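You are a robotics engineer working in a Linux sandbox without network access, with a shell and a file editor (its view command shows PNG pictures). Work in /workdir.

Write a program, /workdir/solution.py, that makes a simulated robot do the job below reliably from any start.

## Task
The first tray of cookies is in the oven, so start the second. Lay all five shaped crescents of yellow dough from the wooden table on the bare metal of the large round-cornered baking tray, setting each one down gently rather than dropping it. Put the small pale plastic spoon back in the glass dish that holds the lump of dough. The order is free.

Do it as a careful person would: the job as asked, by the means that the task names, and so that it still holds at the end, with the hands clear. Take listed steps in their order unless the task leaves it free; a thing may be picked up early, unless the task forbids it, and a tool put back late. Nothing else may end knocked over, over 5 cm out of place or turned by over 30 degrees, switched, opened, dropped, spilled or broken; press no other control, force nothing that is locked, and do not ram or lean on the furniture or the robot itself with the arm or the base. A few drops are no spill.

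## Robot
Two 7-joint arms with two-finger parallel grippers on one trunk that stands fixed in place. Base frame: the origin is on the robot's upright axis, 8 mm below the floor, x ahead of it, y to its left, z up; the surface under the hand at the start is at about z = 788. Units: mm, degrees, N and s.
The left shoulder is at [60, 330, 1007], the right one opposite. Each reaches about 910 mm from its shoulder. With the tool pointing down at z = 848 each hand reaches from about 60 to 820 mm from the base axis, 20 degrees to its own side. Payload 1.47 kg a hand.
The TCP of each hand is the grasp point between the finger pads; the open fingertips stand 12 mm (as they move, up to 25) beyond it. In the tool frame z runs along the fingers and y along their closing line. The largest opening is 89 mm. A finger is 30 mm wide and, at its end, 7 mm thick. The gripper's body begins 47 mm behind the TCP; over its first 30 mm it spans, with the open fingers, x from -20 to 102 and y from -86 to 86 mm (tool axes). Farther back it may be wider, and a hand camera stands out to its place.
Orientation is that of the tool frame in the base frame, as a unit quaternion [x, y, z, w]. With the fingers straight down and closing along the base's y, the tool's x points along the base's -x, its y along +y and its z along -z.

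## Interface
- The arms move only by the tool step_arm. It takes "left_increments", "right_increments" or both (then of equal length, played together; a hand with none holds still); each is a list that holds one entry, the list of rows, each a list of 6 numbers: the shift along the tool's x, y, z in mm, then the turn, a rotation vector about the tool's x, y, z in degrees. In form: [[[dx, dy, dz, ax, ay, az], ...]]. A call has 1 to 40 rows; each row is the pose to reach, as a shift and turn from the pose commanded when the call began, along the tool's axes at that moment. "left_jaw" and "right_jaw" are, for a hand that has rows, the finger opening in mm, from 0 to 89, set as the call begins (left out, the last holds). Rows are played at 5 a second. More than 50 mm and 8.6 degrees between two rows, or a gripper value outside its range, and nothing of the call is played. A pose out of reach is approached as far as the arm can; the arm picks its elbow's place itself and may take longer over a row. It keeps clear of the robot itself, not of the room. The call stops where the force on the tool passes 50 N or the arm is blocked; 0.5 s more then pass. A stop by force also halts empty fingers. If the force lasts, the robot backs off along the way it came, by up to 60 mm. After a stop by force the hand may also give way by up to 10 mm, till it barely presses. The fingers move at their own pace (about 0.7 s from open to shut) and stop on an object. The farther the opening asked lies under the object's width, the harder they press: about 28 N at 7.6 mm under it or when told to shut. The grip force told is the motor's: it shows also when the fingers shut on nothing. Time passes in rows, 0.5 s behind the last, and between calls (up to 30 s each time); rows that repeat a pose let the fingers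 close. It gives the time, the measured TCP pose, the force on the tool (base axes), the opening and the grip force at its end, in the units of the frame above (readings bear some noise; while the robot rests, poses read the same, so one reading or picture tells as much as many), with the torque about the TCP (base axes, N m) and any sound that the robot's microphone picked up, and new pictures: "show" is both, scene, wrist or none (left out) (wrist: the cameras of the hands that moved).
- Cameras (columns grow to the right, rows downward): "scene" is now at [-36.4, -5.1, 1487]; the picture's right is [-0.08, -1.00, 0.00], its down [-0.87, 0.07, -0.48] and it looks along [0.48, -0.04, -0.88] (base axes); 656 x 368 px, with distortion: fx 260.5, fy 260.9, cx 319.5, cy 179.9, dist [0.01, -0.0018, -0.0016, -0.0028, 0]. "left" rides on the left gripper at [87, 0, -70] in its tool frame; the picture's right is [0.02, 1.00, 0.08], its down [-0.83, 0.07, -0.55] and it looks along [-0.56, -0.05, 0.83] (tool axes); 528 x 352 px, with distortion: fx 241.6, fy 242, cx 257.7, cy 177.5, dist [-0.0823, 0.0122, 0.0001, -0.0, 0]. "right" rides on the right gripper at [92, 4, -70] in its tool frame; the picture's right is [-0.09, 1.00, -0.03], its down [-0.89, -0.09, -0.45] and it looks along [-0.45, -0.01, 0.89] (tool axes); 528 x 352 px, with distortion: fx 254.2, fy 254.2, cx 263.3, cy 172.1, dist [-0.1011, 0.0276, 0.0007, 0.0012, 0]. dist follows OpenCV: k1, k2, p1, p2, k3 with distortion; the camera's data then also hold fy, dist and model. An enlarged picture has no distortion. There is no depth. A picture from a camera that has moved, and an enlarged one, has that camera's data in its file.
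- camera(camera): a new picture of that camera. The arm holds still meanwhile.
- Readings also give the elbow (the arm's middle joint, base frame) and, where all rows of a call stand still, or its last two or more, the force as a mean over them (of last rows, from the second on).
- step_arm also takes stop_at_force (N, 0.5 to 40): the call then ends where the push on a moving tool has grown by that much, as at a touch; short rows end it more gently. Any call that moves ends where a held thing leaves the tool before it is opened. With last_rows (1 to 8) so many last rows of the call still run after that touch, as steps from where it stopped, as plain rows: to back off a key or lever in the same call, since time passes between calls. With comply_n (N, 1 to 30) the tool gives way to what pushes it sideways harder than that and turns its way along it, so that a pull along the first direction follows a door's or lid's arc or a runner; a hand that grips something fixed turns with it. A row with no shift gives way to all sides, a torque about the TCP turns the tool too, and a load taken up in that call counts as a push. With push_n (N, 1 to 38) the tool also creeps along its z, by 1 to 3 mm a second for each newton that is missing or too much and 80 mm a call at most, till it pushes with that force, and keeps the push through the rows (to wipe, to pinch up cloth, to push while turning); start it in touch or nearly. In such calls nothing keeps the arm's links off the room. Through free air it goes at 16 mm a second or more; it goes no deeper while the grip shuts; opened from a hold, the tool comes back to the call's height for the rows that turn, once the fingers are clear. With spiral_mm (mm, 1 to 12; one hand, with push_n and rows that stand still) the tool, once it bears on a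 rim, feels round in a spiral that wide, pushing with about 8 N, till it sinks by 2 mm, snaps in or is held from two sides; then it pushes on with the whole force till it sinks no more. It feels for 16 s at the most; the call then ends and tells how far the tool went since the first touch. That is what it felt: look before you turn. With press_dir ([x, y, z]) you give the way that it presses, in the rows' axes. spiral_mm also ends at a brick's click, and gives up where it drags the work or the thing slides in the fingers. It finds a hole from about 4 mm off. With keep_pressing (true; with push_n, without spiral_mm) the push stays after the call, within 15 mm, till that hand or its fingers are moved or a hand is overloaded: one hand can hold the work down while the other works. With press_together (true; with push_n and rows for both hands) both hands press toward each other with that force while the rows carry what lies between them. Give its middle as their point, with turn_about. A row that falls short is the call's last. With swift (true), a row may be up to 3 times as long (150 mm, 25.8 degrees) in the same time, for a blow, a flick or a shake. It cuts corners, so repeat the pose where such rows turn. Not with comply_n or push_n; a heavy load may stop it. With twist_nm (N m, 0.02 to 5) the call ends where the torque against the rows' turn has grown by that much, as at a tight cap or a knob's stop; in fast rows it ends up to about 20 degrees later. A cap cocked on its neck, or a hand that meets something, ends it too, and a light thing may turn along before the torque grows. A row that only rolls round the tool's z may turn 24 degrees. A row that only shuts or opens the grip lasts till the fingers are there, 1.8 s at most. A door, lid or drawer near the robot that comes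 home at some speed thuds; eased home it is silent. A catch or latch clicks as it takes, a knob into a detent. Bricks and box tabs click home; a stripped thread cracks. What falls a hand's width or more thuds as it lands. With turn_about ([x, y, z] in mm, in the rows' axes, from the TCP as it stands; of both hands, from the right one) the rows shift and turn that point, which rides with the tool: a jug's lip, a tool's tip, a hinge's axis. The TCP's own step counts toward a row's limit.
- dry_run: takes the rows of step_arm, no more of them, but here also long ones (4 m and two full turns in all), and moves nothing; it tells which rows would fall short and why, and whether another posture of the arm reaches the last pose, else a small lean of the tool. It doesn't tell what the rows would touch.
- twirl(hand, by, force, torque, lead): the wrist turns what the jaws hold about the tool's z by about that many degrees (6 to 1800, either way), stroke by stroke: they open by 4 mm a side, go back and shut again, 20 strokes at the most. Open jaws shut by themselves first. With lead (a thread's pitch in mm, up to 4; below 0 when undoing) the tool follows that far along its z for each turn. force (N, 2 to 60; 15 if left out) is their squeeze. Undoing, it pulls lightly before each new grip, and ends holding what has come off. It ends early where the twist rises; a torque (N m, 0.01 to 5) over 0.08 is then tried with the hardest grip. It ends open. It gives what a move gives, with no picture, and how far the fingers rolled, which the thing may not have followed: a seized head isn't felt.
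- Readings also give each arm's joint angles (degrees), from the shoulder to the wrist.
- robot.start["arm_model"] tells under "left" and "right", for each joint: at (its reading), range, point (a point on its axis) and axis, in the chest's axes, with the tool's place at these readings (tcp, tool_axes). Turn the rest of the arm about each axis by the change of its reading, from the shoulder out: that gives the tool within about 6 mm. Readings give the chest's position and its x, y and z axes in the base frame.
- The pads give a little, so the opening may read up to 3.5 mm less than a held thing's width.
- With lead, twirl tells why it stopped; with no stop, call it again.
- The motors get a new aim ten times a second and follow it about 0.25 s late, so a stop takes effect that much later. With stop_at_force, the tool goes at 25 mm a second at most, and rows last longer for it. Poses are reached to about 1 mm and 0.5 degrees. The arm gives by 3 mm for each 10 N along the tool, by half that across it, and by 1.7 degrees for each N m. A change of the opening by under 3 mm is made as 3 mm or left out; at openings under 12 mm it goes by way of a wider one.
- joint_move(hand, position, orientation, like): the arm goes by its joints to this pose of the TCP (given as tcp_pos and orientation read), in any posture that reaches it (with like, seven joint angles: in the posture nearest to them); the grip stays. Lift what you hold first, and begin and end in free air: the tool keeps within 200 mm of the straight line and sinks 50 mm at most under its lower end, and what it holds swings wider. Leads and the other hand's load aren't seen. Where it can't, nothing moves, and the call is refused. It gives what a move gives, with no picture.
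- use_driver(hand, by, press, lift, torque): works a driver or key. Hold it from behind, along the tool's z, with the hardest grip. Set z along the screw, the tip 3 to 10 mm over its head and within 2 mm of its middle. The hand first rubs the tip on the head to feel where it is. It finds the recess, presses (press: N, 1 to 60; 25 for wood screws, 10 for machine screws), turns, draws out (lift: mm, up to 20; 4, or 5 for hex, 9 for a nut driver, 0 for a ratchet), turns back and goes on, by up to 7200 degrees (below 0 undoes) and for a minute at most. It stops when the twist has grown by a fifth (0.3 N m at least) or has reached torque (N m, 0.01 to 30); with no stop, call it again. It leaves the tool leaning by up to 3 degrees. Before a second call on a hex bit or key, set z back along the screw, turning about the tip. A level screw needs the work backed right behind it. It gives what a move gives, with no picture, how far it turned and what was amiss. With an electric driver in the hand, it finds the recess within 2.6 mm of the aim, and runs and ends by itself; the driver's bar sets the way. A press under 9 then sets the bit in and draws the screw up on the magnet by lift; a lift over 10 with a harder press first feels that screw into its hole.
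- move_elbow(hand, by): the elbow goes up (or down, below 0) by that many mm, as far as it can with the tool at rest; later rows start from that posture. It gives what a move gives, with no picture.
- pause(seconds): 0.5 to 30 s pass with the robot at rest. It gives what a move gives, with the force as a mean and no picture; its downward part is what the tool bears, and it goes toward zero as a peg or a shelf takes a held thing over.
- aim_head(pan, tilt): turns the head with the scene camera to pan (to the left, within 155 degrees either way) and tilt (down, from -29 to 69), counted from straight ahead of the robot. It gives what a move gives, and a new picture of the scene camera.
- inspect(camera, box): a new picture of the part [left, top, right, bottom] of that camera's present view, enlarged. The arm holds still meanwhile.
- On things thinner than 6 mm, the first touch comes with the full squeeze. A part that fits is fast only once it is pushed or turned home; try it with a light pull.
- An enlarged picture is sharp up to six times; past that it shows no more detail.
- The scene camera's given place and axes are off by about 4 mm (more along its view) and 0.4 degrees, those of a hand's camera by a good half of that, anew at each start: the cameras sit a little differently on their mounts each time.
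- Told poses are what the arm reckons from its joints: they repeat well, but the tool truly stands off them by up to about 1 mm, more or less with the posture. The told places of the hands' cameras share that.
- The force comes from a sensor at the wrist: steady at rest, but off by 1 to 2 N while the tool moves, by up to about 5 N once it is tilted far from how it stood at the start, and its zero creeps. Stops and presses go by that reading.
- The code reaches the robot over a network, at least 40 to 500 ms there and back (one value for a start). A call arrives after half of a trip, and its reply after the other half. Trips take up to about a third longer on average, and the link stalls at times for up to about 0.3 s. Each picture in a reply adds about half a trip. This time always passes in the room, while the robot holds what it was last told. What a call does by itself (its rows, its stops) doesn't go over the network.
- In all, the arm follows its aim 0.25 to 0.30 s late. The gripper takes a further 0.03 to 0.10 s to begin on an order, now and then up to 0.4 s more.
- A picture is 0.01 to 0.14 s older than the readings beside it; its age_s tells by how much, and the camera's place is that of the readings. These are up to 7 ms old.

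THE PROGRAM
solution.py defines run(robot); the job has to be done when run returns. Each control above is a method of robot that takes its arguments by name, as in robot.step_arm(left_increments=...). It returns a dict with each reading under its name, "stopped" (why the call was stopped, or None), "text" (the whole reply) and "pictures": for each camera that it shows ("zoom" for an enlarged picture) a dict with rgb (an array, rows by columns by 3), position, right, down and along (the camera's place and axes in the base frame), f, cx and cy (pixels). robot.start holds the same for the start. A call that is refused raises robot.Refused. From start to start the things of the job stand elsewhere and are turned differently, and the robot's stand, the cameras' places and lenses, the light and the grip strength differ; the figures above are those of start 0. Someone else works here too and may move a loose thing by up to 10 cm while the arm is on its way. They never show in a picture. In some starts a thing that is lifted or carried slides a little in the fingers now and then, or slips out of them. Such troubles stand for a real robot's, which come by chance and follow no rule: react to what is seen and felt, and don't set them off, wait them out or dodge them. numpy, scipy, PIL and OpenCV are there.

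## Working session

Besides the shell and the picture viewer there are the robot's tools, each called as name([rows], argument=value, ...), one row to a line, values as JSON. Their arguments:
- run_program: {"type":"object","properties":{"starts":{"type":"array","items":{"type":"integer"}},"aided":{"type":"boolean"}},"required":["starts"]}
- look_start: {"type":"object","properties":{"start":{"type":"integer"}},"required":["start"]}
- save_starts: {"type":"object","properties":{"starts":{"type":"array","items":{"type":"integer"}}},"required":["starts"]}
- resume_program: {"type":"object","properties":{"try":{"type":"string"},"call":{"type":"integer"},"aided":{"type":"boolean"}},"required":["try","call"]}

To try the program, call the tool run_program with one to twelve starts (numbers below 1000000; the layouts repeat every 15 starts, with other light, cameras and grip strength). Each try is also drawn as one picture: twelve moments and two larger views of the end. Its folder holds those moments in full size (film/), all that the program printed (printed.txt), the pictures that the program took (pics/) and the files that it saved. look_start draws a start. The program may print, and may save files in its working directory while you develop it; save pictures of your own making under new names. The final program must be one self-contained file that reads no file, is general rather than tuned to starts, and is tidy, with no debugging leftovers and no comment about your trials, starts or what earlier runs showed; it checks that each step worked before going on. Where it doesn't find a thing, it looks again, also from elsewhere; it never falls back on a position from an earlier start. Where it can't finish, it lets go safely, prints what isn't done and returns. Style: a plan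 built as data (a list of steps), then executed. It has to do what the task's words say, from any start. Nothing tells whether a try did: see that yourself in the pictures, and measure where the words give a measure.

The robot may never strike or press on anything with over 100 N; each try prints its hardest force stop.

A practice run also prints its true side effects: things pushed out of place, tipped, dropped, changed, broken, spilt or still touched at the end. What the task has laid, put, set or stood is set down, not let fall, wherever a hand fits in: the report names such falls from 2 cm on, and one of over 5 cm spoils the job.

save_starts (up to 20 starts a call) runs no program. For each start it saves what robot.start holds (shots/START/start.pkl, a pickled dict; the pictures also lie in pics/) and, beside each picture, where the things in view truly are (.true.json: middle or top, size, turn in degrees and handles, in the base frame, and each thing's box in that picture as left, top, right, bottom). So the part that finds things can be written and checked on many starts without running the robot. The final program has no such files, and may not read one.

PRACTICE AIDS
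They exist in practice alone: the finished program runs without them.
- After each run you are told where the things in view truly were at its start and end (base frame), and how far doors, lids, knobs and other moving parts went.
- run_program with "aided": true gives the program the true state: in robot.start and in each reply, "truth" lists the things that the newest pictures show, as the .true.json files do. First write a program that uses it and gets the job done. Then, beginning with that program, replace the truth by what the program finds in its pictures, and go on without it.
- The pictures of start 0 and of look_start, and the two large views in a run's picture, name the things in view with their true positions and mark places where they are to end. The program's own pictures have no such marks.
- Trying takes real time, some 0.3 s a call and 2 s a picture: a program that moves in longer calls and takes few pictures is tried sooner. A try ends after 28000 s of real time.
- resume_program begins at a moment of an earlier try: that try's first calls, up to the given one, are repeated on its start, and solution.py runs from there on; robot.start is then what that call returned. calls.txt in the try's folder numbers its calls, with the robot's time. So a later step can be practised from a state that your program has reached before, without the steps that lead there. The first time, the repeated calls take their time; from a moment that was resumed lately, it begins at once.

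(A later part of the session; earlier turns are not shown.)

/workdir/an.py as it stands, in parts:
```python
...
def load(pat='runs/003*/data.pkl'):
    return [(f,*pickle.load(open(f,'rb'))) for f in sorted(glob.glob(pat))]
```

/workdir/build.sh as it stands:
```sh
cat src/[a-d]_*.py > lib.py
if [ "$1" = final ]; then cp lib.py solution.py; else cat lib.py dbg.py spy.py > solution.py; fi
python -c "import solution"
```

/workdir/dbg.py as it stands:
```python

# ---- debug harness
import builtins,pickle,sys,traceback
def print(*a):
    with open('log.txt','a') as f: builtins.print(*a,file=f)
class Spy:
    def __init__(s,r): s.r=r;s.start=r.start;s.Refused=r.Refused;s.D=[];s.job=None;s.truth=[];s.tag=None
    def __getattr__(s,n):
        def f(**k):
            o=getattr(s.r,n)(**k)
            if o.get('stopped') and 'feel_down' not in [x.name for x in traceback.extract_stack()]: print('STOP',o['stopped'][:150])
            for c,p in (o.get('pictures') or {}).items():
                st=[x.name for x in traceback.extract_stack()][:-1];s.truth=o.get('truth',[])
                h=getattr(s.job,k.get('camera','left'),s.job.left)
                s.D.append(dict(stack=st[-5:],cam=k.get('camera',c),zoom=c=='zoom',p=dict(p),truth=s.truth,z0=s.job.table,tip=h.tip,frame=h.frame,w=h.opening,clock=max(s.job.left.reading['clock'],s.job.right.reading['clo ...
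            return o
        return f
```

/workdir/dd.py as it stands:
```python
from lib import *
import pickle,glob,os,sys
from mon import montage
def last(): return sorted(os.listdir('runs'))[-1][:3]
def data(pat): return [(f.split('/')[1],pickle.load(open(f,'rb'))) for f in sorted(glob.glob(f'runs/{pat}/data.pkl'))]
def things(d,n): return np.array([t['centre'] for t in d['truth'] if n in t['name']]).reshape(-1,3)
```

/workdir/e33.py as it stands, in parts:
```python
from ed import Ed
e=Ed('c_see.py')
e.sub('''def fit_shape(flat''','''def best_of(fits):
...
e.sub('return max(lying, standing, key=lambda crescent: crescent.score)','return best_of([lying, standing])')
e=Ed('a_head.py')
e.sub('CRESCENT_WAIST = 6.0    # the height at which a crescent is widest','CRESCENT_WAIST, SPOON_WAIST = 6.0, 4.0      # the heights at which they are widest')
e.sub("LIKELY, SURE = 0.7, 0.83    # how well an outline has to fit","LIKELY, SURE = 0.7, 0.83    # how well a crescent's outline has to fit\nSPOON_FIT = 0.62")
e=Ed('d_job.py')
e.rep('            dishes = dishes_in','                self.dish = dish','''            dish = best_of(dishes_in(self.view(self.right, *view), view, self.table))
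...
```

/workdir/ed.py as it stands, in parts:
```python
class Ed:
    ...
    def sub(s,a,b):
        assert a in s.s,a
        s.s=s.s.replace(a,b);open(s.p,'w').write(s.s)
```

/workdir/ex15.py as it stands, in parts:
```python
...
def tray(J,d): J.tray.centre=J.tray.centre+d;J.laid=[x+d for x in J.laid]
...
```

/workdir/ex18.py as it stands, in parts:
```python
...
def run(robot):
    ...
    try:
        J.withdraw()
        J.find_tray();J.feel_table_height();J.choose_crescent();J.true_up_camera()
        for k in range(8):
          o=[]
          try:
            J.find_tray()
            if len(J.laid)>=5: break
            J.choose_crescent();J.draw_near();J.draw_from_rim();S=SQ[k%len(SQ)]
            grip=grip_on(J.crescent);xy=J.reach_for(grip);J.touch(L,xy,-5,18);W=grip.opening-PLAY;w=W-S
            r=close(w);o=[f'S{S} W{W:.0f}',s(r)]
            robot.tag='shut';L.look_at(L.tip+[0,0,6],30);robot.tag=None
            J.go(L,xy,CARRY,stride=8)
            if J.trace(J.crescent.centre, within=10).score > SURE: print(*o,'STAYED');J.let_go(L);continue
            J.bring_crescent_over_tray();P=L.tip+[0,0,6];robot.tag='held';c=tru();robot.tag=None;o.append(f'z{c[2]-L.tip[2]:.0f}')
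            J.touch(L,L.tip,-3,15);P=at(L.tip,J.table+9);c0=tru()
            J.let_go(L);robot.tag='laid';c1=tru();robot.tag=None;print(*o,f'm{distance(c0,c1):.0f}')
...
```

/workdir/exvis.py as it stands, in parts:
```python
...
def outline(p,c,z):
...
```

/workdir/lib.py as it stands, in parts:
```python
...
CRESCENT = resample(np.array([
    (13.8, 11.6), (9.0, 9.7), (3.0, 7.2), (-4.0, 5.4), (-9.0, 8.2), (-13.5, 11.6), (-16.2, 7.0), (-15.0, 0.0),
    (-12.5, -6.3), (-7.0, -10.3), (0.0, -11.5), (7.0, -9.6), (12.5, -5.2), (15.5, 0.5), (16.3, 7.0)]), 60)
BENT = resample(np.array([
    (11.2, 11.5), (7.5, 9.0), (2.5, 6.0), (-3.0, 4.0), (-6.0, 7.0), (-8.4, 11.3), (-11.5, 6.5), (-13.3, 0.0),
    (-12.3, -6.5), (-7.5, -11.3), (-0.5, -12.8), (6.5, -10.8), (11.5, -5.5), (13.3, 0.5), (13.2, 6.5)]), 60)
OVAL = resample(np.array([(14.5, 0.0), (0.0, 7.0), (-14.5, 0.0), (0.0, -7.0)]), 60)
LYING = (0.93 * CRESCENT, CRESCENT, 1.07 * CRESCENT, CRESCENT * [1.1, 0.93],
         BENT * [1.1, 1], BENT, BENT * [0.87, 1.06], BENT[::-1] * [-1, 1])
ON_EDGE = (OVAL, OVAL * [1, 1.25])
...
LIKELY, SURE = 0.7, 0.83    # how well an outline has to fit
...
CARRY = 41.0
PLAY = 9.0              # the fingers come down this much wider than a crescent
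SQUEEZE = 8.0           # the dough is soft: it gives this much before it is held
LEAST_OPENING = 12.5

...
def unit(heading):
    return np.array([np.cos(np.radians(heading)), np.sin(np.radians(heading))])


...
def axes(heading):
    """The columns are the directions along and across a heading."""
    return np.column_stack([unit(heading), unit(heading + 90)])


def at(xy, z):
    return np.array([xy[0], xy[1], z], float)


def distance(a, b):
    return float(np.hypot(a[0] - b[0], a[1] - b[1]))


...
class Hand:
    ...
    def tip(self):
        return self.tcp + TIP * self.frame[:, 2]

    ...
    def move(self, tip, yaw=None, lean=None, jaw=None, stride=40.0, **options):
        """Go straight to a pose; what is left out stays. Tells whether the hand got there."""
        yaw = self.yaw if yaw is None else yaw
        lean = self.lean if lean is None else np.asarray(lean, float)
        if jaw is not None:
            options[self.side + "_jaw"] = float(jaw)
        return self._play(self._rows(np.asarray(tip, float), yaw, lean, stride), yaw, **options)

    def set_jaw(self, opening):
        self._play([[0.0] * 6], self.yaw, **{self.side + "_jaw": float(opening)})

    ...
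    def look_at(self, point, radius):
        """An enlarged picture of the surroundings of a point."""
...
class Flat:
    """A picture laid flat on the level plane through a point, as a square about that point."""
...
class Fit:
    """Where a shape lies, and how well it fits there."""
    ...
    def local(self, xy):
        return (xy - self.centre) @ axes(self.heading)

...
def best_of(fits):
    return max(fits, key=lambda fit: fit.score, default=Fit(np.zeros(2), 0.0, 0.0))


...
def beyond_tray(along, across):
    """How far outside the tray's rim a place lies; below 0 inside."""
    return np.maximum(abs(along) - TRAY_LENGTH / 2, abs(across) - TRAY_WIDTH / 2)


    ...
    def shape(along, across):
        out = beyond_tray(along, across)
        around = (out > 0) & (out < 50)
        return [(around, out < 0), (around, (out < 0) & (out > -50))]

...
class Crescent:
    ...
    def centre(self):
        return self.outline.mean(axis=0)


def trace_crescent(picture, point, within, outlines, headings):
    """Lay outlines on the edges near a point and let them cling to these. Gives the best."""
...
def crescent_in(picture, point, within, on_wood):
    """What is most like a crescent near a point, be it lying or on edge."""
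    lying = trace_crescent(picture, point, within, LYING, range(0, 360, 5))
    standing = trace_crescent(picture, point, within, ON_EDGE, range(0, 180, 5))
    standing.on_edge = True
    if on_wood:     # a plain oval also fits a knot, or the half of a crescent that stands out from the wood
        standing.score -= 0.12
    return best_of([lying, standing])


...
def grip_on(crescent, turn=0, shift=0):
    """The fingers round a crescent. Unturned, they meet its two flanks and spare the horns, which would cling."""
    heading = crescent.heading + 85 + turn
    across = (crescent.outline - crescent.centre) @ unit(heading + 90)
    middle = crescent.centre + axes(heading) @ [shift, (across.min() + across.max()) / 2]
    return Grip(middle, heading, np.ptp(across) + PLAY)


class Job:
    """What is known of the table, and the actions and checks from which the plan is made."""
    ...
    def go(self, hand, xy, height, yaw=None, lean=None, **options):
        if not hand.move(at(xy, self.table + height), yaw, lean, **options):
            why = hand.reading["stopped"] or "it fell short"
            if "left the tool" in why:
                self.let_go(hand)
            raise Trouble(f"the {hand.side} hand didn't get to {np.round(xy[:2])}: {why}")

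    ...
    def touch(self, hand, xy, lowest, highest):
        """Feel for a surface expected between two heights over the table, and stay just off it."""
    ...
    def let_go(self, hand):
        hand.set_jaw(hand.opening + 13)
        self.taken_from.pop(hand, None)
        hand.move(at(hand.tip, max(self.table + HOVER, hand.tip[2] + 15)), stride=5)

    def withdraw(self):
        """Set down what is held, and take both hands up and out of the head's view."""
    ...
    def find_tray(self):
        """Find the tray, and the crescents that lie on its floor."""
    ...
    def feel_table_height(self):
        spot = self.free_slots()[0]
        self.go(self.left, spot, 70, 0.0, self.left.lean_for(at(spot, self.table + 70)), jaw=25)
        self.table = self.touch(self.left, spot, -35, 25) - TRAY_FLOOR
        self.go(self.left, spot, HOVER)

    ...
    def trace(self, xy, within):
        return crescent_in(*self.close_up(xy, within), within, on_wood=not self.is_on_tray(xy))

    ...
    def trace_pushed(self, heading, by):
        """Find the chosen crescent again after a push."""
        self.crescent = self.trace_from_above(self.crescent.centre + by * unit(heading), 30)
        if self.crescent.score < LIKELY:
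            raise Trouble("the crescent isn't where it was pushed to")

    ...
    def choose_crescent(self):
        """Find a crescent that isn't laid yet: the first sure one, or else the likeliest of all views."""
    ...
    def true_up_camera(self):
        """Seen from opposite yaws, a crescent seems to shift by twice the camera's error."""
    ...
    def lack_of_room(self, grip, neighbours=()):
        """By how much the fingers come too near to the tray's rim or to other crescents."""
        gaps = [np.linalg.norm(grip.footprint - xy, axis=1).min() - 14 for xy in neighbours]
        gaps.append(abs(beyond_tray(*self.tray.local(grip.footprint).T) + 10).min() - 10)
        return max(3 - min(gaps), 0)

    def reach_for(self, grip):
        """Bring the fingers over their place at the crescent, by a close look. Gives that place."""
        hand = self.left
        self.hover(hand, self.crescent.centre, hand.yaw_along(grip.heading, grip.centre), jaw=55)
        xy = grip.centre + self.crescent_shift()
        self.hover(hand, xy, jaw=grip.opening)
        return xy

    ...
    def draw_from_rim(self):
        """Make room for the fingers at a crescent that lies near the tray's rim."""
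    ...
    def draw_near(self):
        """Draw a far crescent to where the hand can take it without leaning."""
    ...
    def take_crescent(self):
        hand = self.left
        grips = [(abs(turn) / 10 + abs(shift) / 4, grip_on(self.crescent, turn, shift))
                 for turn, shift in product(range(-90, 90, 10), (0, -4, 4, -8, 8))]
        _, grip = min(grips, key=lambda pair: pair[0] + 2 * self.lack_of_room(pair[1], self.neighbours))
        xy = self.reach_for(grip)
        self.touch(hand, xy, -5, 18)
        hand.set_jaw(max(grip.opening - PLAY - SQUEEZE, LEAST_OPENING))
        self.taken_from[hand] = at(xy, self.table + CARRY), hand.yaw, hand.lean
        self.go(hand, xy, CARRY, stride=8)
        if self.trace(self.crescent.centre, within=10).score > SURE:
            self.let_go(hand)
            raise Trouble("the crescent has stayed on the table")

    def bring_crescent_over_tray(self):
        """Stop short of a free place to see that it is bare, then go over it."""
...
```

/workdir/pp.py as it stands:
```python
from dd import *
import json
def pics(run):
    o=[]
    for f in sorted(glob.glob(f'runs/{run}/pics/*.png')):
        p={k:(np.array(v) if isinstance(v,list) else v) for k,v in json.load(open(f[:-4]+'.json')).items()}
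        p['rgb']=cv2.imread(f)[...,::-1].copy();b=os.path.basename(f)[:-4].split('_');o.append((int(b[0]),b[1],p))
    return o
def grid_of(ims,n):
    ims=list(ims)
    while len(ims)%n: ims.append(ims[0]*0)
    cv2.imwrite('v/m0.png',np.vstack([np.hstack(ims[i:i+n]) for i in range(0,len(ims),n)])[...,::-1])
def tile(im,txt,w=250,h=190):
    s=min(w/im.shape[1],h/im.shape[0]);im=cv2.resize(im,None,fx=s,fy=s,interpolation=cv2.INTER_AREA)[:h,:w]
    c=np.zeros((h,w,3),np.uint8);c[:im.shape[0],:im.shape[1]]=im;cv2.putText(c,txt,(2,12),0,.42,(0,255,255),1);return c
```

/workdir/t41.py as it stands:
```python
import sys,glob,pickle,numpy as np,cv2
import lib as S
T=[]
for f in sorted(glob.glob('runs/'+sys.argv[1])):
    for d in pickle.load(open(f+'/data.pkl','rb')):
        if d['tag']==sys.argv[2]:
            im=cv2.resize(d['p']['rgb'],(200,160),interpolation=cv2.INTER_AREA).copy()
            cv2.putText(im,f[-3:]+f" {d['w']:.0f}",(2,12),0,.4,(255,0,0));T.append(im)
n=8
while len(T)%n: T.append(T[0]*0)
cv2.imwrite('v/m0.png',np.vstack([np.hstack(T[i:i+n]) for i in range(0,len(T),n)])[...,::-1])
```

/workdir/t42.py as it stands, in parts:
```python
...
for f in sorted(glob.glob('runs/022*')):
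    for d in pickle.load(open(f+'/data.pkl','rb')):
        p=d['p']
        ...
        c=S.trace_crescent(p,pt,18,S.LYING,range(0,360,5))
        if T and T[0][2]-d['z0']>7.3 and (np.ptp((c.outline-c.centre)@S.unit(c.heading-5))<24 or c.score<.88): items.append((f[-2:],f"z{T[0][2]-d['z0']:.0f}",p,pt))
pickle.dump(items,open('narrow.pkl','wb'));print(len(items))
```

View /workdir/v/m0.png

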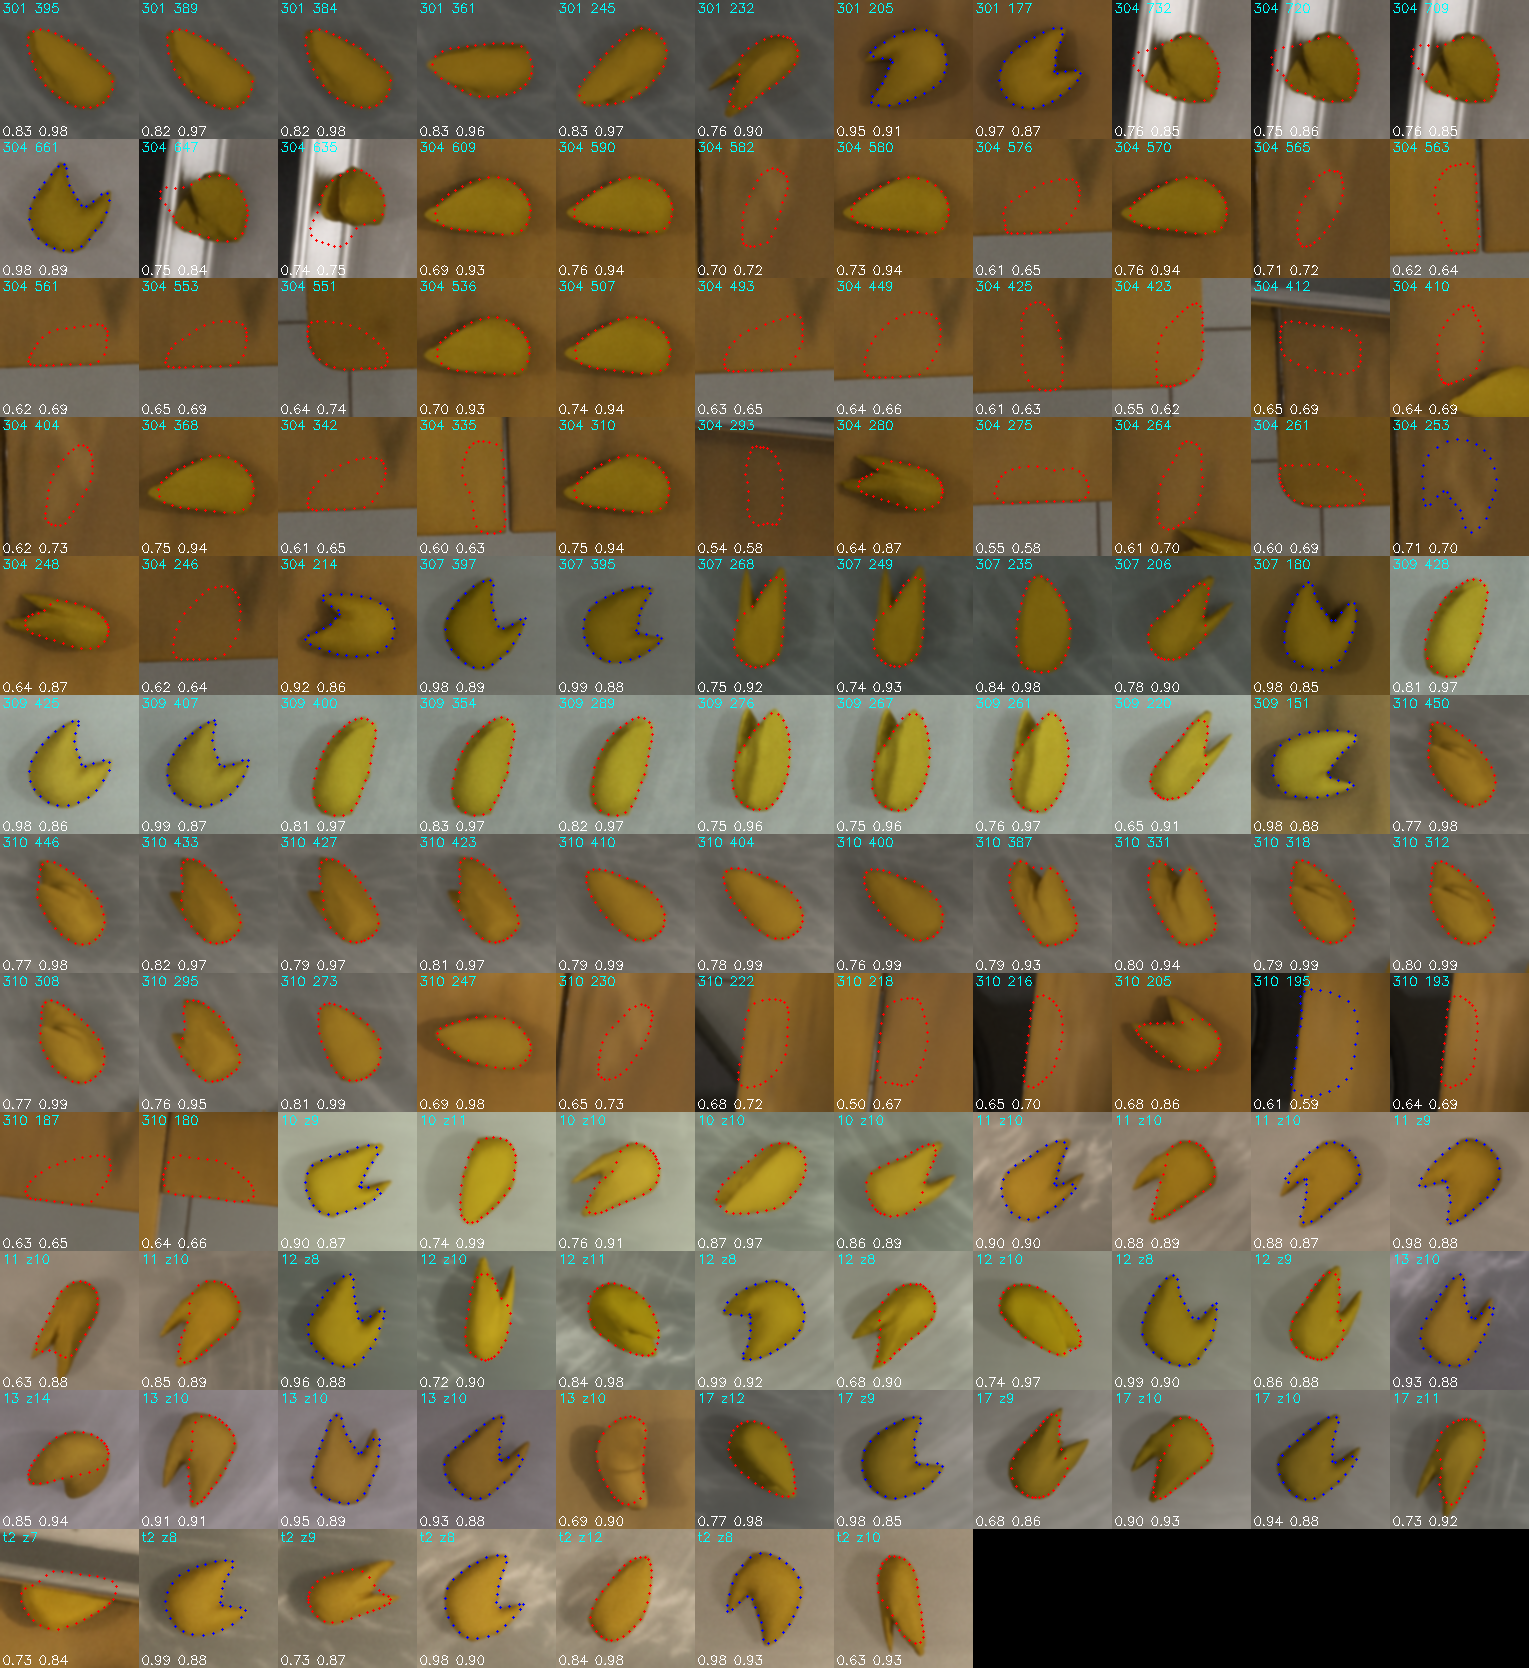

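```bash
cd /workdir && cat > ex19.py <<'EOF'
VAR=((0,3.0),(90,5.0))
def run(robot):
    robot=Spy(robot);J=robot.job=Job(robot);L=J.left
    def close(w):
        t=robot.pause(seconds=0.5)['clock'];L.set_jaw(w);return L.opening-w,L.reading['clock']-t,L.reading['left_grasp_force']
    s=lambda r:f"{r[0]:+.1f}/{r[1]:.1f}/{r[2]:.1f}"
    def tru():
        L.look_at(P,40)
        T=np.array([t['centre'] for t in robot.truth if 'cres' in t['name']]).reshape(-1,3)
        return T[np.argmin(np.linalg.norm(T-P,axis=1))] if len(T) else np.full(3,np.nan)
    try:
        J.withdraw()
        J.find_tray();J.feel_table_height();J.choose_crescent();J.true_up_camera();n=int(J.tray.centre[0])
        for k in range(5):
          o=[]
          try:
            J.find_tray()
            J.choose_crescent();J.draw_near();J.draw_from_rim();turn,S=VAR[(k+n)%len(VAR)]
            grip=grip_on(J.crescent);W=grip.opening-PLAY
            if W>28:
                xy=J.reach_for(grip);J.touch(L,xy,-5,18);o=[f'W{W:.0f}',s(close(W-11.7))];J.let_go(L)
                robot.tag='bent';J.trace_pushed(0,0);robot.tag=None
            grip=grip_on(J.crescent,turn);xy=J.reach_for(grip);J.touch(L,xy,-5,18);W=grip.opening-PLAY;w=W-S
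            r=close(w);o+=[f'| T{turn} W{W:.0f}',s(r)]
            robot.tag='shut';L.look_at(L.tip+[0,0,6],30);robot.tag=None
            J.go(L,xy,CARRY,stride=8)
            if J.trace(J.crescent.centre, within=10).score > SURE: print(*o,'STAYED');J.let_go(L);continue
            J.bring_crescent_over_tray();P=L.tip+[0,0,6];robot.tag='held';c=tru();robot.tag=None;o.append(f'z{c[2]-L.tip[2]:.0f}')
            J.touch(L,L.tip,-3,15);P=at(L.tip,J.table+9);c0=tru()
            J.let_go(L);robot.tag='laid';c1=tru();robot.tag=None;print(*o,f'm{distance(c0,c1):.0f} z{c1[2]-J.table:.0f}')
          except Trouble as t: print(*o,str(t)[:110]);J.withdraw()
    except Exception: print(traceback.format_exc()[-300:])
    pickle.dump([d for d in robot.D if d['tag']],open('data.pkl','wb'))
    robot.aim_head(pan=120,tilt=-20)
    for h in (L,J.right): h.move(h.shoulder+[500,0,250],0,[30,0]);h.move(h.shoulder+[650,0,450],0,[110,0])
EOF
cat lib.py dbg.py ex19.py > solution.py
```

```text
(no output)
```

run_program(starts=[301,304,307,310], aided=true)

```text
start 301: the program ran to its end; ended at 400 s after 224 calls; force stops 0; side effects: none; picture: runs/034_start301/film.png
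truly, at the start (base frame, mm): dough crescent middle [576.0, 409.0, 785.0]; round-cornered baking tray middle [613.0, 21.0, 794.0], turned 98.0 degrees; dough crescent middle [528.0, 388.0, 785.0]; dough crescent middle [455.0, 261.0, 785.0]; dough crescent middle [710.0, 428.0, 785.0]; dough crescent middle [472.0, 375.0, 785.0]; plastic spoon middle [416.0, -414.0, 781.0], turned -32.0 degrees; glass dish middle [748.0, -378.0, 801.0], turned 77.0 degrees
truly, at the end (base frame, mm): dough crescent middle [574.0, 81.0, 788.0]; round-cornered baking tray middle [613.0, 21.0, 794.0], turned 98.0 degrees; dough crescent middle [511.0, 70.0, 788.0]

start 304: the program ran to its end; ended at 396 s after 224 calls; force stops 0; side effects: none; picture: runs/034_start304/film.png
truly, at the start (base frame, mm): dough crescent middle [536.0, 338.0, 778.0]; round-cornered baking tray middle [467.0, -20.0, 788.0], turned -84.0 degrees; dough crescent middle [659.0, 301.0, 778.0]; dough crescent middle [602.0, 314.0, 778.0]; dough crescent middle [437.0, 321.0, 778.0]; dough crescent middle [264.0, 331.0, 778.0]; plastic spoon middle [221.0, -521.0, 775.0], turned 69.0 degrees; glass dish middle [549.0, -471.0, 794.0], turned -124.0 degrees
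truly, at the end (base frame, mm): round-cornered baking tray middle [467.0, -20.0, 788.0], turned -84.0 degrees; dough crescent middle [363.0, 30.0, 781.0]; dough crescent middle [298.0, 25.0, 781.0]
truly, parts that move: mixer speed slider slides from 0 (shut) to 24 (open) mm: 0 at the start, 0 to 0 on the way, 0 at the end

start 307: the program ran to its end; ended at 423 s after 223 calls; force stops 0; side effects: none; picture: runs/034_start307/film.png
truly, at the start (base frame, mm): dough crescent middle [680.0, 340.0, 790.0]; round-cornered baking tray middle [606.0, -12.0, 799.0], turned 97.0 degrees; dough crescent middle [749.0, 313.0, 790.0]; dough crescent middle [423.0, 295.0, 789.0]; dough crescent middle [578.0, 393.0, 790.0]; dough crescent middle [312.0, 332.0, 790.0]; plastic spoon middle [331.0, -486.0, 786.0], turned -85.0 degrees; glass dish middle [575.0, -383.0, 806.0], turned -87.0 degrees
truly, at the end (base frame, mm): round-cornered baking tray middle [606.0, -12.0, 799.0], turned 97.0 degrees; dough crescent middle [499.0, 32.0, 793.0]; dough crescent middle [447.0, 3.0, 794.0]
truly, parts that move: mixer speed slider slides from 0 (shut) to 24 (open) mm: 0 at the start, 0 to 0 on the way, 0 at the end

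start 310: the program ran to its end; ended at 376 s after 214 calls; force stops 0; side effects: none; picture: runs/034_start310/film.png
truly, at the start (base frame, mm): dough crescent middle [360.0, 337.0, 794.0]; round-cornered baking tray middle [567.0, 30.0, 803.0], turned 95.0 degrees; dough crescent middle [544.0, 288.0, 794.0]; dough crescent middle [592.0, 338.0, 793.0]; dough crescent middle [733.0, 360.0, 794.0]; dough crescent middle [483.0, 390.0, 794.0]; plastic spoon middle [328.0, -541.0, 790.0], turned -68.0 degrees; glass dish middle [567.0, -366.0, 810.0], turned -66.0 degrees; dough bit middle [536.0, -349.0, 798.0]; dough bit middle [568.0, -339.0, 797.0]
truly, at the end (base frame, mm): round-cornered baking tray middle [567.0, 30.0, 803.0], turned 95.0 degrees; dough crescent middle [459.0, 86.0, 797.0]
```

```bash
cd /workdir && for f in runs/034*; do echo == $f; cat $f/log.txt; done; python t41.py '034_*' laid
```

```text
== runs/034_start301
W33 -0.2/1.2/0.1 | T90 W27 -0.1/1.3/0.0 z4 m3 z10
W33 +0.1/1.3/0.5 | T0 W24 -0.5/5.8/0.3 z5 m0 z10
W31 -0.3/1.3/0.9 | T90 W27 -0.0/1.2/0.0 z-31 m0 z10
W33 -2.0/1.3/0.8 | T0 W23 -0.1/1.1/0.4 z6 m3 z10
W33 +0.2/1.4/0.1 | T90 W28 +0.1/1.2/0.2 z3 m2 z10
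== runs/034_start304
W33 -0.1/1.4/0.4 | T90 W27 -0.5/1.2/0.1 z4 m4 z8
W33 -0.3/1.4/0.5 | T0 W24 -0.4/1.2/0.5 z4 m16 z12
W33 -2.4/1.4/0.8 | T90 W27 -0.0/1.1/0.0 z4 m4 z9
W32 +0.1/5.8/0.1 | T0 W22 -0.4/1.2/0.4 z3 m0 z8
W33 -0.0/1.2/0.3 | T90 W27 -0.0/1.2/0.1 z3 m1 z8
== runs/034_start307
W33 -0.1/1.5/0.2 | T0 W24 -0.0/1.2/0.2 z6 m0 z9
W32 -0.4/1.3/0.2 | T90 W27 -0.4/1.2/0.1 z4 m2 z9
W31 +0.3/5.8/0.7 | T0 W23 -0.2/1.2/0.0 z4 m0 z8
W32 -0.1/5.8/0.0 | T90 W27 -0.2/1.2/0.0 z3 m4 z9
W32 +0.3/5.8/0.1 | T0 W23 +0.2/1.2/0.4 z5 m24 z10
== runs/034_start310
W33 -0.0/1.3/0.8 | T0 W24 -0.2/1.1/0.5 z6 m0 z10
W32 +0.1/1.2/0.3 | T90 W27 +0.1/1.2/0.1 z4 m3 z10
W32 +0.1/1.5/0.3 | T0 W24 -0.5/1.3/0.1 z5 m29 z11
W31 -0.2/1.4/0.2 | T90 W27 +0.5/1.1/0.1 STAYED
W32 +0.2/1.4/0.6 | T0 W22 +0.1/5.7/0.3 z6 m4 z10
```

View /workdir/v/m0.png

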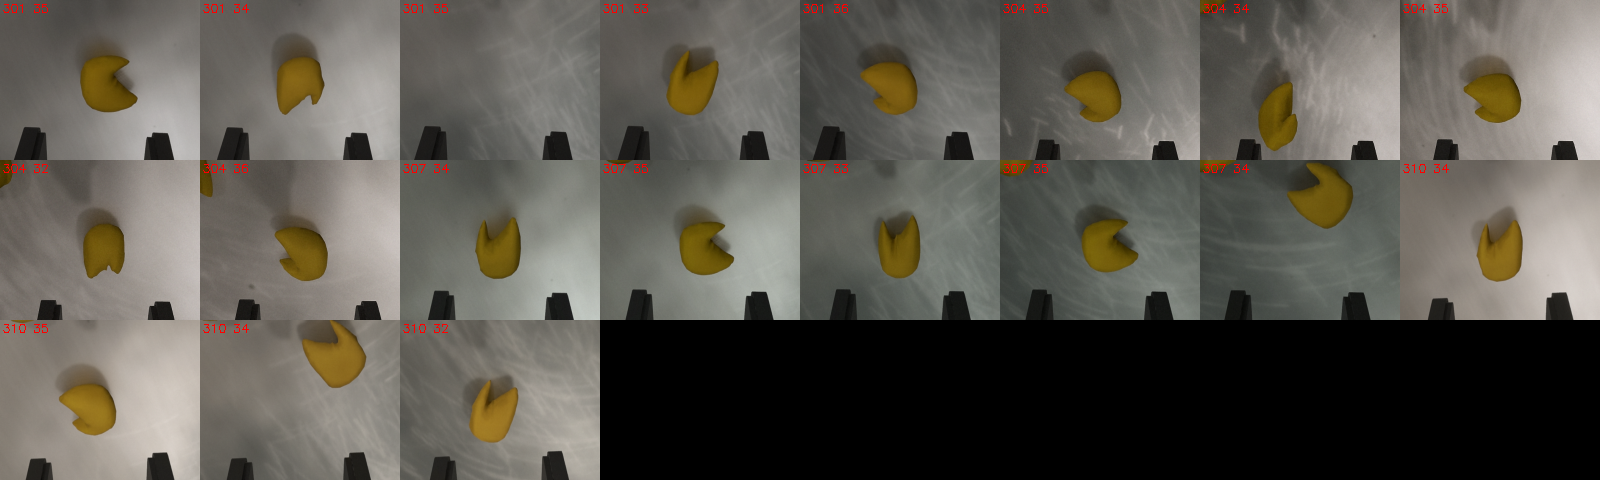

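```bash
cd /workdir && sed -e 's/^SQ=.*/PLAY=13.0/' -e 's/;S=SQ\[k%len(SQ)\]//' -e 's/;w=W-S$/;S=round(np.interp(W,[25,31],[3,8]),1);w=W-S/' ex18.py > ex20.py && grep -n "S=" ex20.py | cut -c1-200; cat lib.py dbg.py ex20.py > solution.py
```

```text
20:            grip=grip_on(J.crescent);xy=J.reach_for(grip);J.touch(L,xy,-5,18);W=grip.opening-PLAY;S=round(np.interp(W,[25,31],[3,8]),1);w=W-S
```

run_program(starts=[301,304,307,309,310], aided=true)

```text
start 301: the program ran to its end; ended at 327 s after 187 calls; force stops 0; side effects: none; picture: runs/035_start301/film.png
truly, at the start (base frame, mm): dough crescent middle [576.0, 409.0, 785.0]; round-cornered baking tray middle [613.0, 21.0, 794.0], turned 98.0 degrees; dough crescent middle [528.0, 388.0, 785.0]; dough crescent middle [455.0, 261.0, 785.0]; dough crescent middle [710.0, 428.0, 785.0]; dough crescent middle [472.0, 375.0, 785.0]; plastic spoon middle [416.0, -414.0, 781.0], turned -32.0 degrees; glass dish middle [748.0, -378.0, 801.0], turned 77.0 degrees
truly, at the end (base frame, mm): dough crescent middle [448.0, 64.0, 788.0]; round-cornered baking tray middle [613.0, 21.0, 794.0], turned 98.0 degrees; dough crescent middle [700.0, 97.0, 788.0]; dough crescent middle [637.0, 89.0, 788.0]; dough crescent middle [506.0, 70.0, 788.0]; dough crescent middle [580.0, 77.0, 788.0]; plastic spoon middle [416.0, -414.0, 781.0], turned -32.0 degrees; glass dish middle [748.0, -378.0, 801.0], turned 77.0 degrees

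start 304: the program ran to its end; ended at 284 s after 166 calls; force stops 0; side effects: none; picture: runs/035_start304/film.png
truly, at the start (base frame, mm): dough crescent middle [536.0, 338.0, 778.0]; round-cornered baking tray middle [467.0, -20.0, 788.0], turned -84.0 degrees; dough crescent middle [659.0, 301.0, 778.0]; dough crescent middle [602.0, 314.0, 778.0]; dough crescent middle [437.0, 321.0, 778.0]; dough crescent middle [264.0, 331.0, 778.0]; plastic spoon middle [221.0, -521.0, 775.0], turned 69.0 degrees; glass dish middle [549.0, -471.0, 794.0], turned -124.0 degrees
truly, at the end (base frame, mm): dough crescent middle [423.0, 40.0, 781.0]; round-cornered baking tray middle [467.0, -20.0, 788.0], turned -84.0 degrees; dough crescent middle [487.0, 47.0, 781.0]; dough crescent middle [362.0, 31.0, 781.0]; dough crescent middle [551.0, 53.0, 781.0]; dough crescent middle [276.0, 10.0, 781.0]; plastic spoon middle [221.0, -521.0, 775.0], turned 69.0 degrees; glass dish middle [549.0, -471.0, 794.0], turned -124.0 degrees
truly, parts that move: mixer speed slider slides from 0 (shut) to 24 (open) mm: 0 at the start, 0 to 0 on the way, 0 at the end

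start 307: the program ran to its end; ended at 328 s after 176 calls; force stops 0; side effects: none; picture: runs/035_start307/film.png
truly, at the start (base frame, mm): dough crescent middle [680.0, 340.0, 790.0]; round-cornered baking tray middle [606.0, -12.0, 799.0], turned 97.0 degrees; dough crescent middle [749.0, 313.0, 790.0]; dough crescent middle [423.0, 295.0, 789.0]; dough crescent middle [578.0, 393.0, 790.0]; dough crescent middle [312.0, 332.0, 790.0]; plastic spoon middle [331.0, -486.0, 786.0], turned -85.0 degrees; glass dish middle [575.0, -383.0, 806.0], turned -87.0 degrees
truly, at the end (base frame, mm): dough crescent middle [627.0, 53.0, 793.0]; round-cornered baking tray middle [606.0, -12.0, 799.0], turned 97.0 degrees; dough crescent middle [498.0, 37.0, 793.0]; dough crescent middle [563.0, 45.0, 792.0]; dough crescent middle [691.0, 60.0, 793.0]; dough crescent middle [439.0, 27.0, 793.0]; glass dish middle [575.0, -383.0, 806.0], turned -87.0 degrees
truly, parts that move: mixer speed slider slides from 0 (shut) to 24 (open) mm: 0 at the start, 0 to 0 on the way, 0 at the end

start 309: the program ran to its end; ended at 311 s after 178 calls; force stops 0; side effects: none; picture: runs/035_start309/film.png
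truly, at the start (base frame, mm): dough crescent middle [525.0, 248.0, 788.0]; round-cornered baking tray middle [596.0, -155.0, 797.0], turned -92.0 degrees; dough crescent middle [626.0, 170.0, 788.0]; dough crescent middle [812.0, 116.0, 788.0]; dough crescent middle [666.0, 84.0, 788.0]; dough crescent middle [354.0, 193.0, 788.0]; plastic spoon middle [335.0, -653.0, 784.0], turned 92.0 degrees; glass dish middle [560.0, -520.0, 804.0], turned -101.0 degrees; dough bit middle [545.0, -488.0, 792.0]; dough bit middle [577.0, -499.0, 791.0]; dough lump middle [561.0, -545.0, 802.0]
truly, at the end (base frame, mm): dough crescent middle [559.0, -91.0, 791.0]; round-cornered baking tray middle [596.0, -155.0, 797.0], turned -92.0 degrees; dough crescent middle [494.0, -88.0, 791.0]; dough crescent middle [491.0, -156.0, 791.0]; dough crescent middle [562.0, -163.0, 791.0]; dough crescent middle [432.0, -83.0, 791.0]; plastic spoon middle [335.0, -653.0, 784.0], turned 92.0 degrees; glass dish middle [560.0, -520.0, 804.0], turned -101.0 degrees

start 310: the program ran to its end; ended at 295 s after 166 calls; force stops 0; side effects: none; picture: runs/035_start310/film.png
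truly, at the start (base frame, mm): dough crescent middle [360.0, 337.0, 794.0]; round-cornered baking tray middle [567.0, 30.0, 803.0], turned 95.0 degrees; dough crescent middle [544.0, 288.0, 794.0]; dough crescent middle [592.0, 338.0, 793.0]; dough crescent middle [733.0, 360.0, 794.0]; dough crescent middle [483.0, 390.0, 794.0]; plastic spoon middle [328.0, -541.0, 790.0], turned -68.0 degrees; glass dish middle [567.0, -366.0, 810.0], turned -66.0 degrees; dough bit middle [536.0, -349.0, 798.0]; dough bit middle [568.0, -339.0, 797.0]
truly, at the end (base frame, mm): dough crescent middle [651.0, 99.0, 797.0]; round-cornered baking tray middle [567.0, 30.0, 803.0], turned 95.0 degrees; dough crescent middle [582.0, 71.0, 797.0]; dough crescent middle [463.0, 81.0, 796.0]; dough crescent middle [393.0, 78.0, 797.0]; dough crescent middle [528.0, 87.0, 797.0]; glass dish middle [567.0, -366.0, 810.0], turned -66.0 degrees
```

```bash
cd /workdir && for f in runs/035*; do echo == $f; cat $f/log.txt; done
```

```text
== runs/035_start301
S8.0 W33 -2.3/1.3/1.0 z7 m0
S8.0 W31 +0.2/5.7/0.5 z6 m0
S8.0 W33 -2.3/1.5/0.8 z6 m1
S8.0 W33 +0.2/1.9/0.7 STAYED
S8.0 W33 +0.5/1.3/0.6 z6 m0
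S3.0 W23 -0.0/5.7/0.2 z7 m3
== runs/035_start304
S8.0 W33 +0.1/1.2/0.4 z5 m1
S8.0 W33 +0.0/1.2/0.1 z4 m0
S8.0 W33 -0.1/1.2/0.7 z4 m0
S8.0 W31 -0.3/1.4/0.6 z4 m1
S8.0 W33 -2.3/1.4/0.0 z5 m26
== runs/035_start307
S8.0 W32 +0.4/1.2/0.3 z5 m0
S8.0 W32 +0.4/5.9/0.9 z5 m1
S8.0 W32 -0.0/5.7/0.1 z4 m1

S8.0 W32 -0.1/1.1/0.4 z5 m0
S8.0 W32 -0.6/1.3/0.5 z6 m1
== runs/035_start309
S8.0 W33 -0.3/5.7/0.1 z5 m1
S8.0 W33 +0.3/5.7/0.4 z5 m0
S8.0 W32 -2.3/1.3/0.1 z5 m4
S8.0 W33 +0.1/5.6/0.3 z6 m0
S7.9 W31 -2.2/1.1/0.6 z4 m0
== runs/035_start310
S8.0 W33 +0.3/5.7/0.1 z6 m0
S8.0 W32 -2.3/1.6/0.0 z6 m25
S8.0 W32 +0.4/5.7/0.1 z6 m0
S8.0 W31 -0.3/1.1/0.4 z5 m0
S8.0 W32 -0.3/1.3/0.5 z6 m0
```

```bash
cd /workdir && cat > t44.py <<'EOF'
import glob,json,numpy as np,lib as S
from itertools import product
J=S.Job.__new__(S.Job);rng=np.random.default_rng(0);rows=[]
for s in range(60):
    T={}
    for f in glob.glob(f'shots/{s}/pics/*.true.json'):
        j=json.load(open(f));j=j if isinstance(j,list) else j.get('things',j)
        for t in j: T[t['name'],tuple(np.round(t.get('centre',t.get('top',[0,0,0])),0))]=t
    tray=[t for t in T.values() if 'round-c' in t['name']]
    C=[np.array(t['centre'][:2]) for t in T.values() if 'cres' in t['name']]
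    if s==0: print(tray[0])
    if not tray: continue
    k=[k for k in tray[0] if 'turn' in k or 'yaw' in k][0]
    J.tray=S.Fit(np.array(tray[0]['centre'][:2]),tray[0][k]+90,1)
    for c in C:
        N=[o for o in C if o is not c];r=[s,S.beyond_tray(*J.tray.local(c)),min([S.distance(c,o) for o in N] or [99])]
        h=rng.uniform(0,360);cr=S.Crescent(c+S.CRESCENT@S.axes(h).T,h,1)
        for S.PLAY in (9,13):
            a=J.lack_of_room(S.grip_on(cr))
            away=max(J.tray.heading+np.arange(0,360,90),key=lambda h:abs(S.beyond_tray(*J.tray.local(cr.centre+S.unit(h)))))
            b=min(J.lack_of_room(S.grip_on(cr,away-cr.heading+t,sh),N) for t,sh in product((5,-20,30,-40,50),(0,-6,6))) if a else 0
            r+=[a,b,J.lack_of_room(S.grip_on(cr),N)-a]
        rows.append(r)
R=np.array(rows);print(len(R),np.sort(R[:,1])[:12].round(),np.sort(R[:,2])[:12].round())
print((R[:,3:]>0).sum(0),(R[:,3:]>4).sum(0))
EOF
python t44.py
```

```text
{'name': 'round-cornered baking tray', 'centre': [607.0, 6.0, 803.0], 'size': [400.0, 600.0, 30.0], 'yaw': -84.0, 'tilt': 0, 'foot_top_z': [788.0, 818.0], 'box': [-18, 14, 252, 291]}
300 [35. 35. 36. 36. 38. 38. 38. 38. 41. 41. 41. 41.] [51. 51. 51. 51. 51. 51. 51. 51. 52. 52. 52. 52.]
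[0 0 1 3 0 2] [0 0 0 0 0 0]
```

```bash
cd /workdir && cat > t45.py <<'EOF'
import sys,glob,pickle,numpy as np,cv2
import lib as S
from pp import *
items=[i for i in pickle.load(open('narrow.pkl','rb')) if str(i[1]).startswith('z') or (i[0],i[1]) in (('301',232),('307',206),('309',220),('310',205),('304',214))]
for f in sorted(glob.glob('runs/03[345]*')):
    for d in pickle.load(open(f+'/data.pkl','rb')):
        if d['tag']=='laid' and d['w']<34.6:
            pt=S.at(d['tip'],d['z0']+9);T=[t['centre'] for t in d['truth'] if 'cres' in t['name'] and S.distance(t['centre'],pt)<17]
            if T: items.append((f[-3:],f"z{T[0][2]-d['z0']:.0f}",d['p'],pt))
N=S.resample(np.array([(9.8,13.5),(6.5,10.5),(2,7),(-2.5,4),(-5,7.5),(-7.5,12.5),(-9.5,6.5),(-10.3,0),(-10,-7),(-6.5,-12.5),(-0.5,-14.5),(5.5,-12),(9.3,-6),(10.3,0.5),(10.8,7.5)]),60)
L=S.LYING+(N,N*[.86,1.05])
T=[]
for s,n,p,pt in items:
    a0=S.trace_crescent(p,pt,18,S.LYING,range(0,360,5))
    a=S.trace_crescent(p,pt,18,L,range(0,360,5));b=S.trace_crescent(p,pt,18,S.ON_EDGE,range(0,180,5))
    if a0.score>b.score+.04: continue
    c=S.best_of([a,b]);F=S.Flat(p,S.at(c.centre,pt[2]),23,1/3)
    im=np.uint8(F.rgb).copy()
    for q in c.outline[::2]: cv2.circle(im,tuple(np.int32((q-F.xy[0,0])*3)),1,(255,0,0) if c is b else (0,0,255),-1)
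    t=tile(im,f'{s} {n}',139,139);cv2.putText(t,f'{a0.score:.2f} {a.score:.2f} {b.score:.2f}',(2,135),0,.42,(255,255,255),1);T.append(t)
grid_of(T,11)
EOF
python t45.py
```

```text
(no output)
```

View /workdir/v/m0.png

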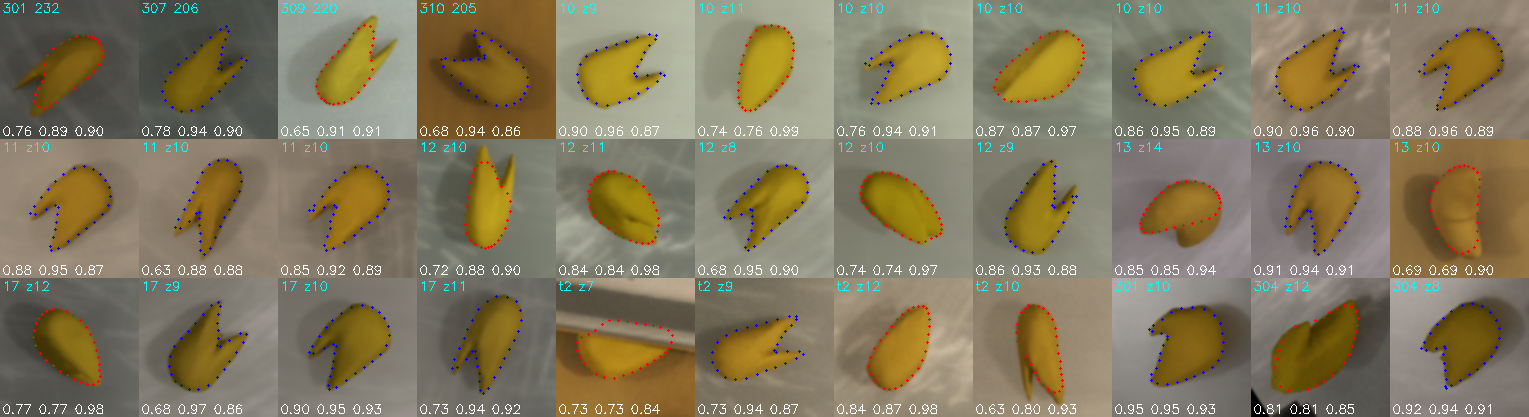

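```bash
cd /workdir && cp lib.py lib_old.py && python - <<'EOF'
from ed import Ed
e=Ed('a_head.py')
e.sub('''LYING = (0.93 * CRESCENT, CRESCENT, 1.07 * CRESCENT, CRESCENT * [1.1, 0.93],
         BENT * [1.1, 1], BENT, BENT * [0.87, 1.06], BENT[::-1] * [-1, 1])''','''LYING = (0.93 * CRESCENT, CRESCENT, 1.07 * CRESCENT, CRESCENT * [1.1, 0.93], BENT[::-1] * [-1, 1],
         BENT * [1.1, 1], BENT, BENT * [0.87, 1.06], BENT * [0.76, 1.14])''')
e.sub('''PLAY = 9.0              # the fingers come down this much wider than a crescent
SQUEEZE = 8.0           # the dough is soft: it gives this much before it is held
''','''PLAY = 13.0             # the fingers come down this much wider than a crescent
WIDTHS = (25.0, 31.0)   # of a crescent that is bent already, and of one as shaped
SQUEEZES = (3.0, 8.0)   # how much each of these gives before it is held
''')
e=Ed('c_see.py')
e.sub('''    if on_wood:     # a plain oval also fits a knot, or the half of a crescent that stands out from the wood
        standing.score -= 0.12
''','''    standing.score -= 0.12 if on_wood else 0.04     # a plain oval also fits a knot, or half a crescent
''')
e=Ed('d_job.py')
e.sub('''        hand.set_jaw(max(grip.opening - PLAY - SQUEEZE, LEAST_OPENING))
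''','''        width = grip.opening - PLAY
        hand.set_jaw(max(width - np.interp(width, WIDTHS, SQUEEZES), LEAST_OPENING))
''')
e.sub('tries=3','tries=2')
EOF
cat ed.py; sh build.sh; cat > t46.py <<'EOF'
import sys,glob,pickle,numpy as np,cv2
import lib as S,lib_old as O
from multiprocessing import Pool
def one(f):
    o=[]
    for d in pickle.load(open(f+'/data.pkl','rb')):
        p=d['p']
        if 'trace' not in d['stack']: continue
        h,w=p['rgb'].shape[:2]
        ray=p['along']+p['right']*(w/2-p['cx'])/p['f']+p['down']*(h/2-p['cy'])/p['f']
        pt=p['position']+ray*(d['z0']+6-p['position'][2])/ray[2]
        k='stay' if 'take_crescent' in d['stack'] else 'tray' if 'all_lie_flat' in d['stack'] else 'wood'
        if k=='stay': pt=S.at(d['tip'],pt[2])
        r=[M.crescent_in(p,pt,10 if k=='stay' else 18,k!='tray') for M in (O,S)]
        o.append((k,f[-3:],*[x for c in r for x in (round(c.score,2),c.on_edge,round(np.ptp(c.outline@S.unit(c.heading-5)),1))]))
    return o
if __name__=='__main__':
    R=sum(Pool(8).map(one,glob.glob('runs/02[1379]*')),[])
    for k in ('stay','wood','tray'):
        r=[x for x in R if x[0]==k];print(k,len(r),[x[1:] for x in r if x[2:5]!=x[5:] and x[5]>.68])
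EOF
time python t46.py | sed 's/np.float[0-9]*//g' | cut -c1-2500
```

```text
class Ed:
    def __init__(s,p): s.p='src/'+p;s.s=open(s.p).read()
    def rep(s,a,b,new):
        i=s.s.index(a);s.s=s.s[:i]+new+s.s[s.s.index(b,i):];open(s.p,'w').write(s.s)
    def sub(s,a,b):
        assert a in s.s,a
        s.s=s.s.replace(a,b);open(s.p,'w').write(s.s)
Still running in the background as job /tmp/bash_jobs.1000/fe7969a54ad8 (pid 11242).
```

```bash
tail -4 /tmp/bash_jobs.1000/fe7969a54ad8/stdout; cat /tmp/bash_jobs.1000/fe7969a54ad8/stderr; nproc
```

```text
        s.s=s.s.replace(a,b);open(s.p,'w').write(s.s)
stay 216 []
wood 403 [('t65', (0.97), False, (24.2), (0.97), False, (23.7))]
tray 206 [('t12', (0.97), True, (28.4), (0.93), True, (28.4)), ('t65', (0.99), True, (31.1), (0.95), True, (31.1)), ('t65', (0.96), False, (24.1), (0.97), False, (23.7)), ('t65', (0.96), False, (24.2), (0.97), False, (23.7)), ('t12', (0.99), True, (29.8), (0.95), True, (29.8)), ('t12', (0.92), True, (27.4), (0.9), False, (20.9)), ('t12', (0.93), True, (27.4), (0.89), True, (27.4)), ('t12', (0.93), True, (27.6), (0.89), True, (27.6)), ('t12', (0.97), False, (23.2), (0.97), False, (22.9)), ('rt9', (0.93), True, (27.3), (0.89), True, (27.3)), ('t65', (0.94), True, (27.7), (0.9), True, (27.7)), ('t65', (0.93), True, (27.8), (0.89), True, (27.8)), ('t71', (0.98), False, (20.8), (0.98), False, (20.9))]

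real	13m15.551s
user	22m49.078s
sys	0m4.769s
2
```

```bash
cd /workdir && sh build.sh final && python -m pyflakes solution.py 2>/dev/null; awk 'length>120' solution.py; python -c "print([s%15 for s in (1005,2011,3002,4008,5014,60005,70011,80002,90008,123459,234565,345671)])"
```

```text
[0, 1, 2, 3, 4, 5, 6, 7, 8, 9, 10, 11]
```

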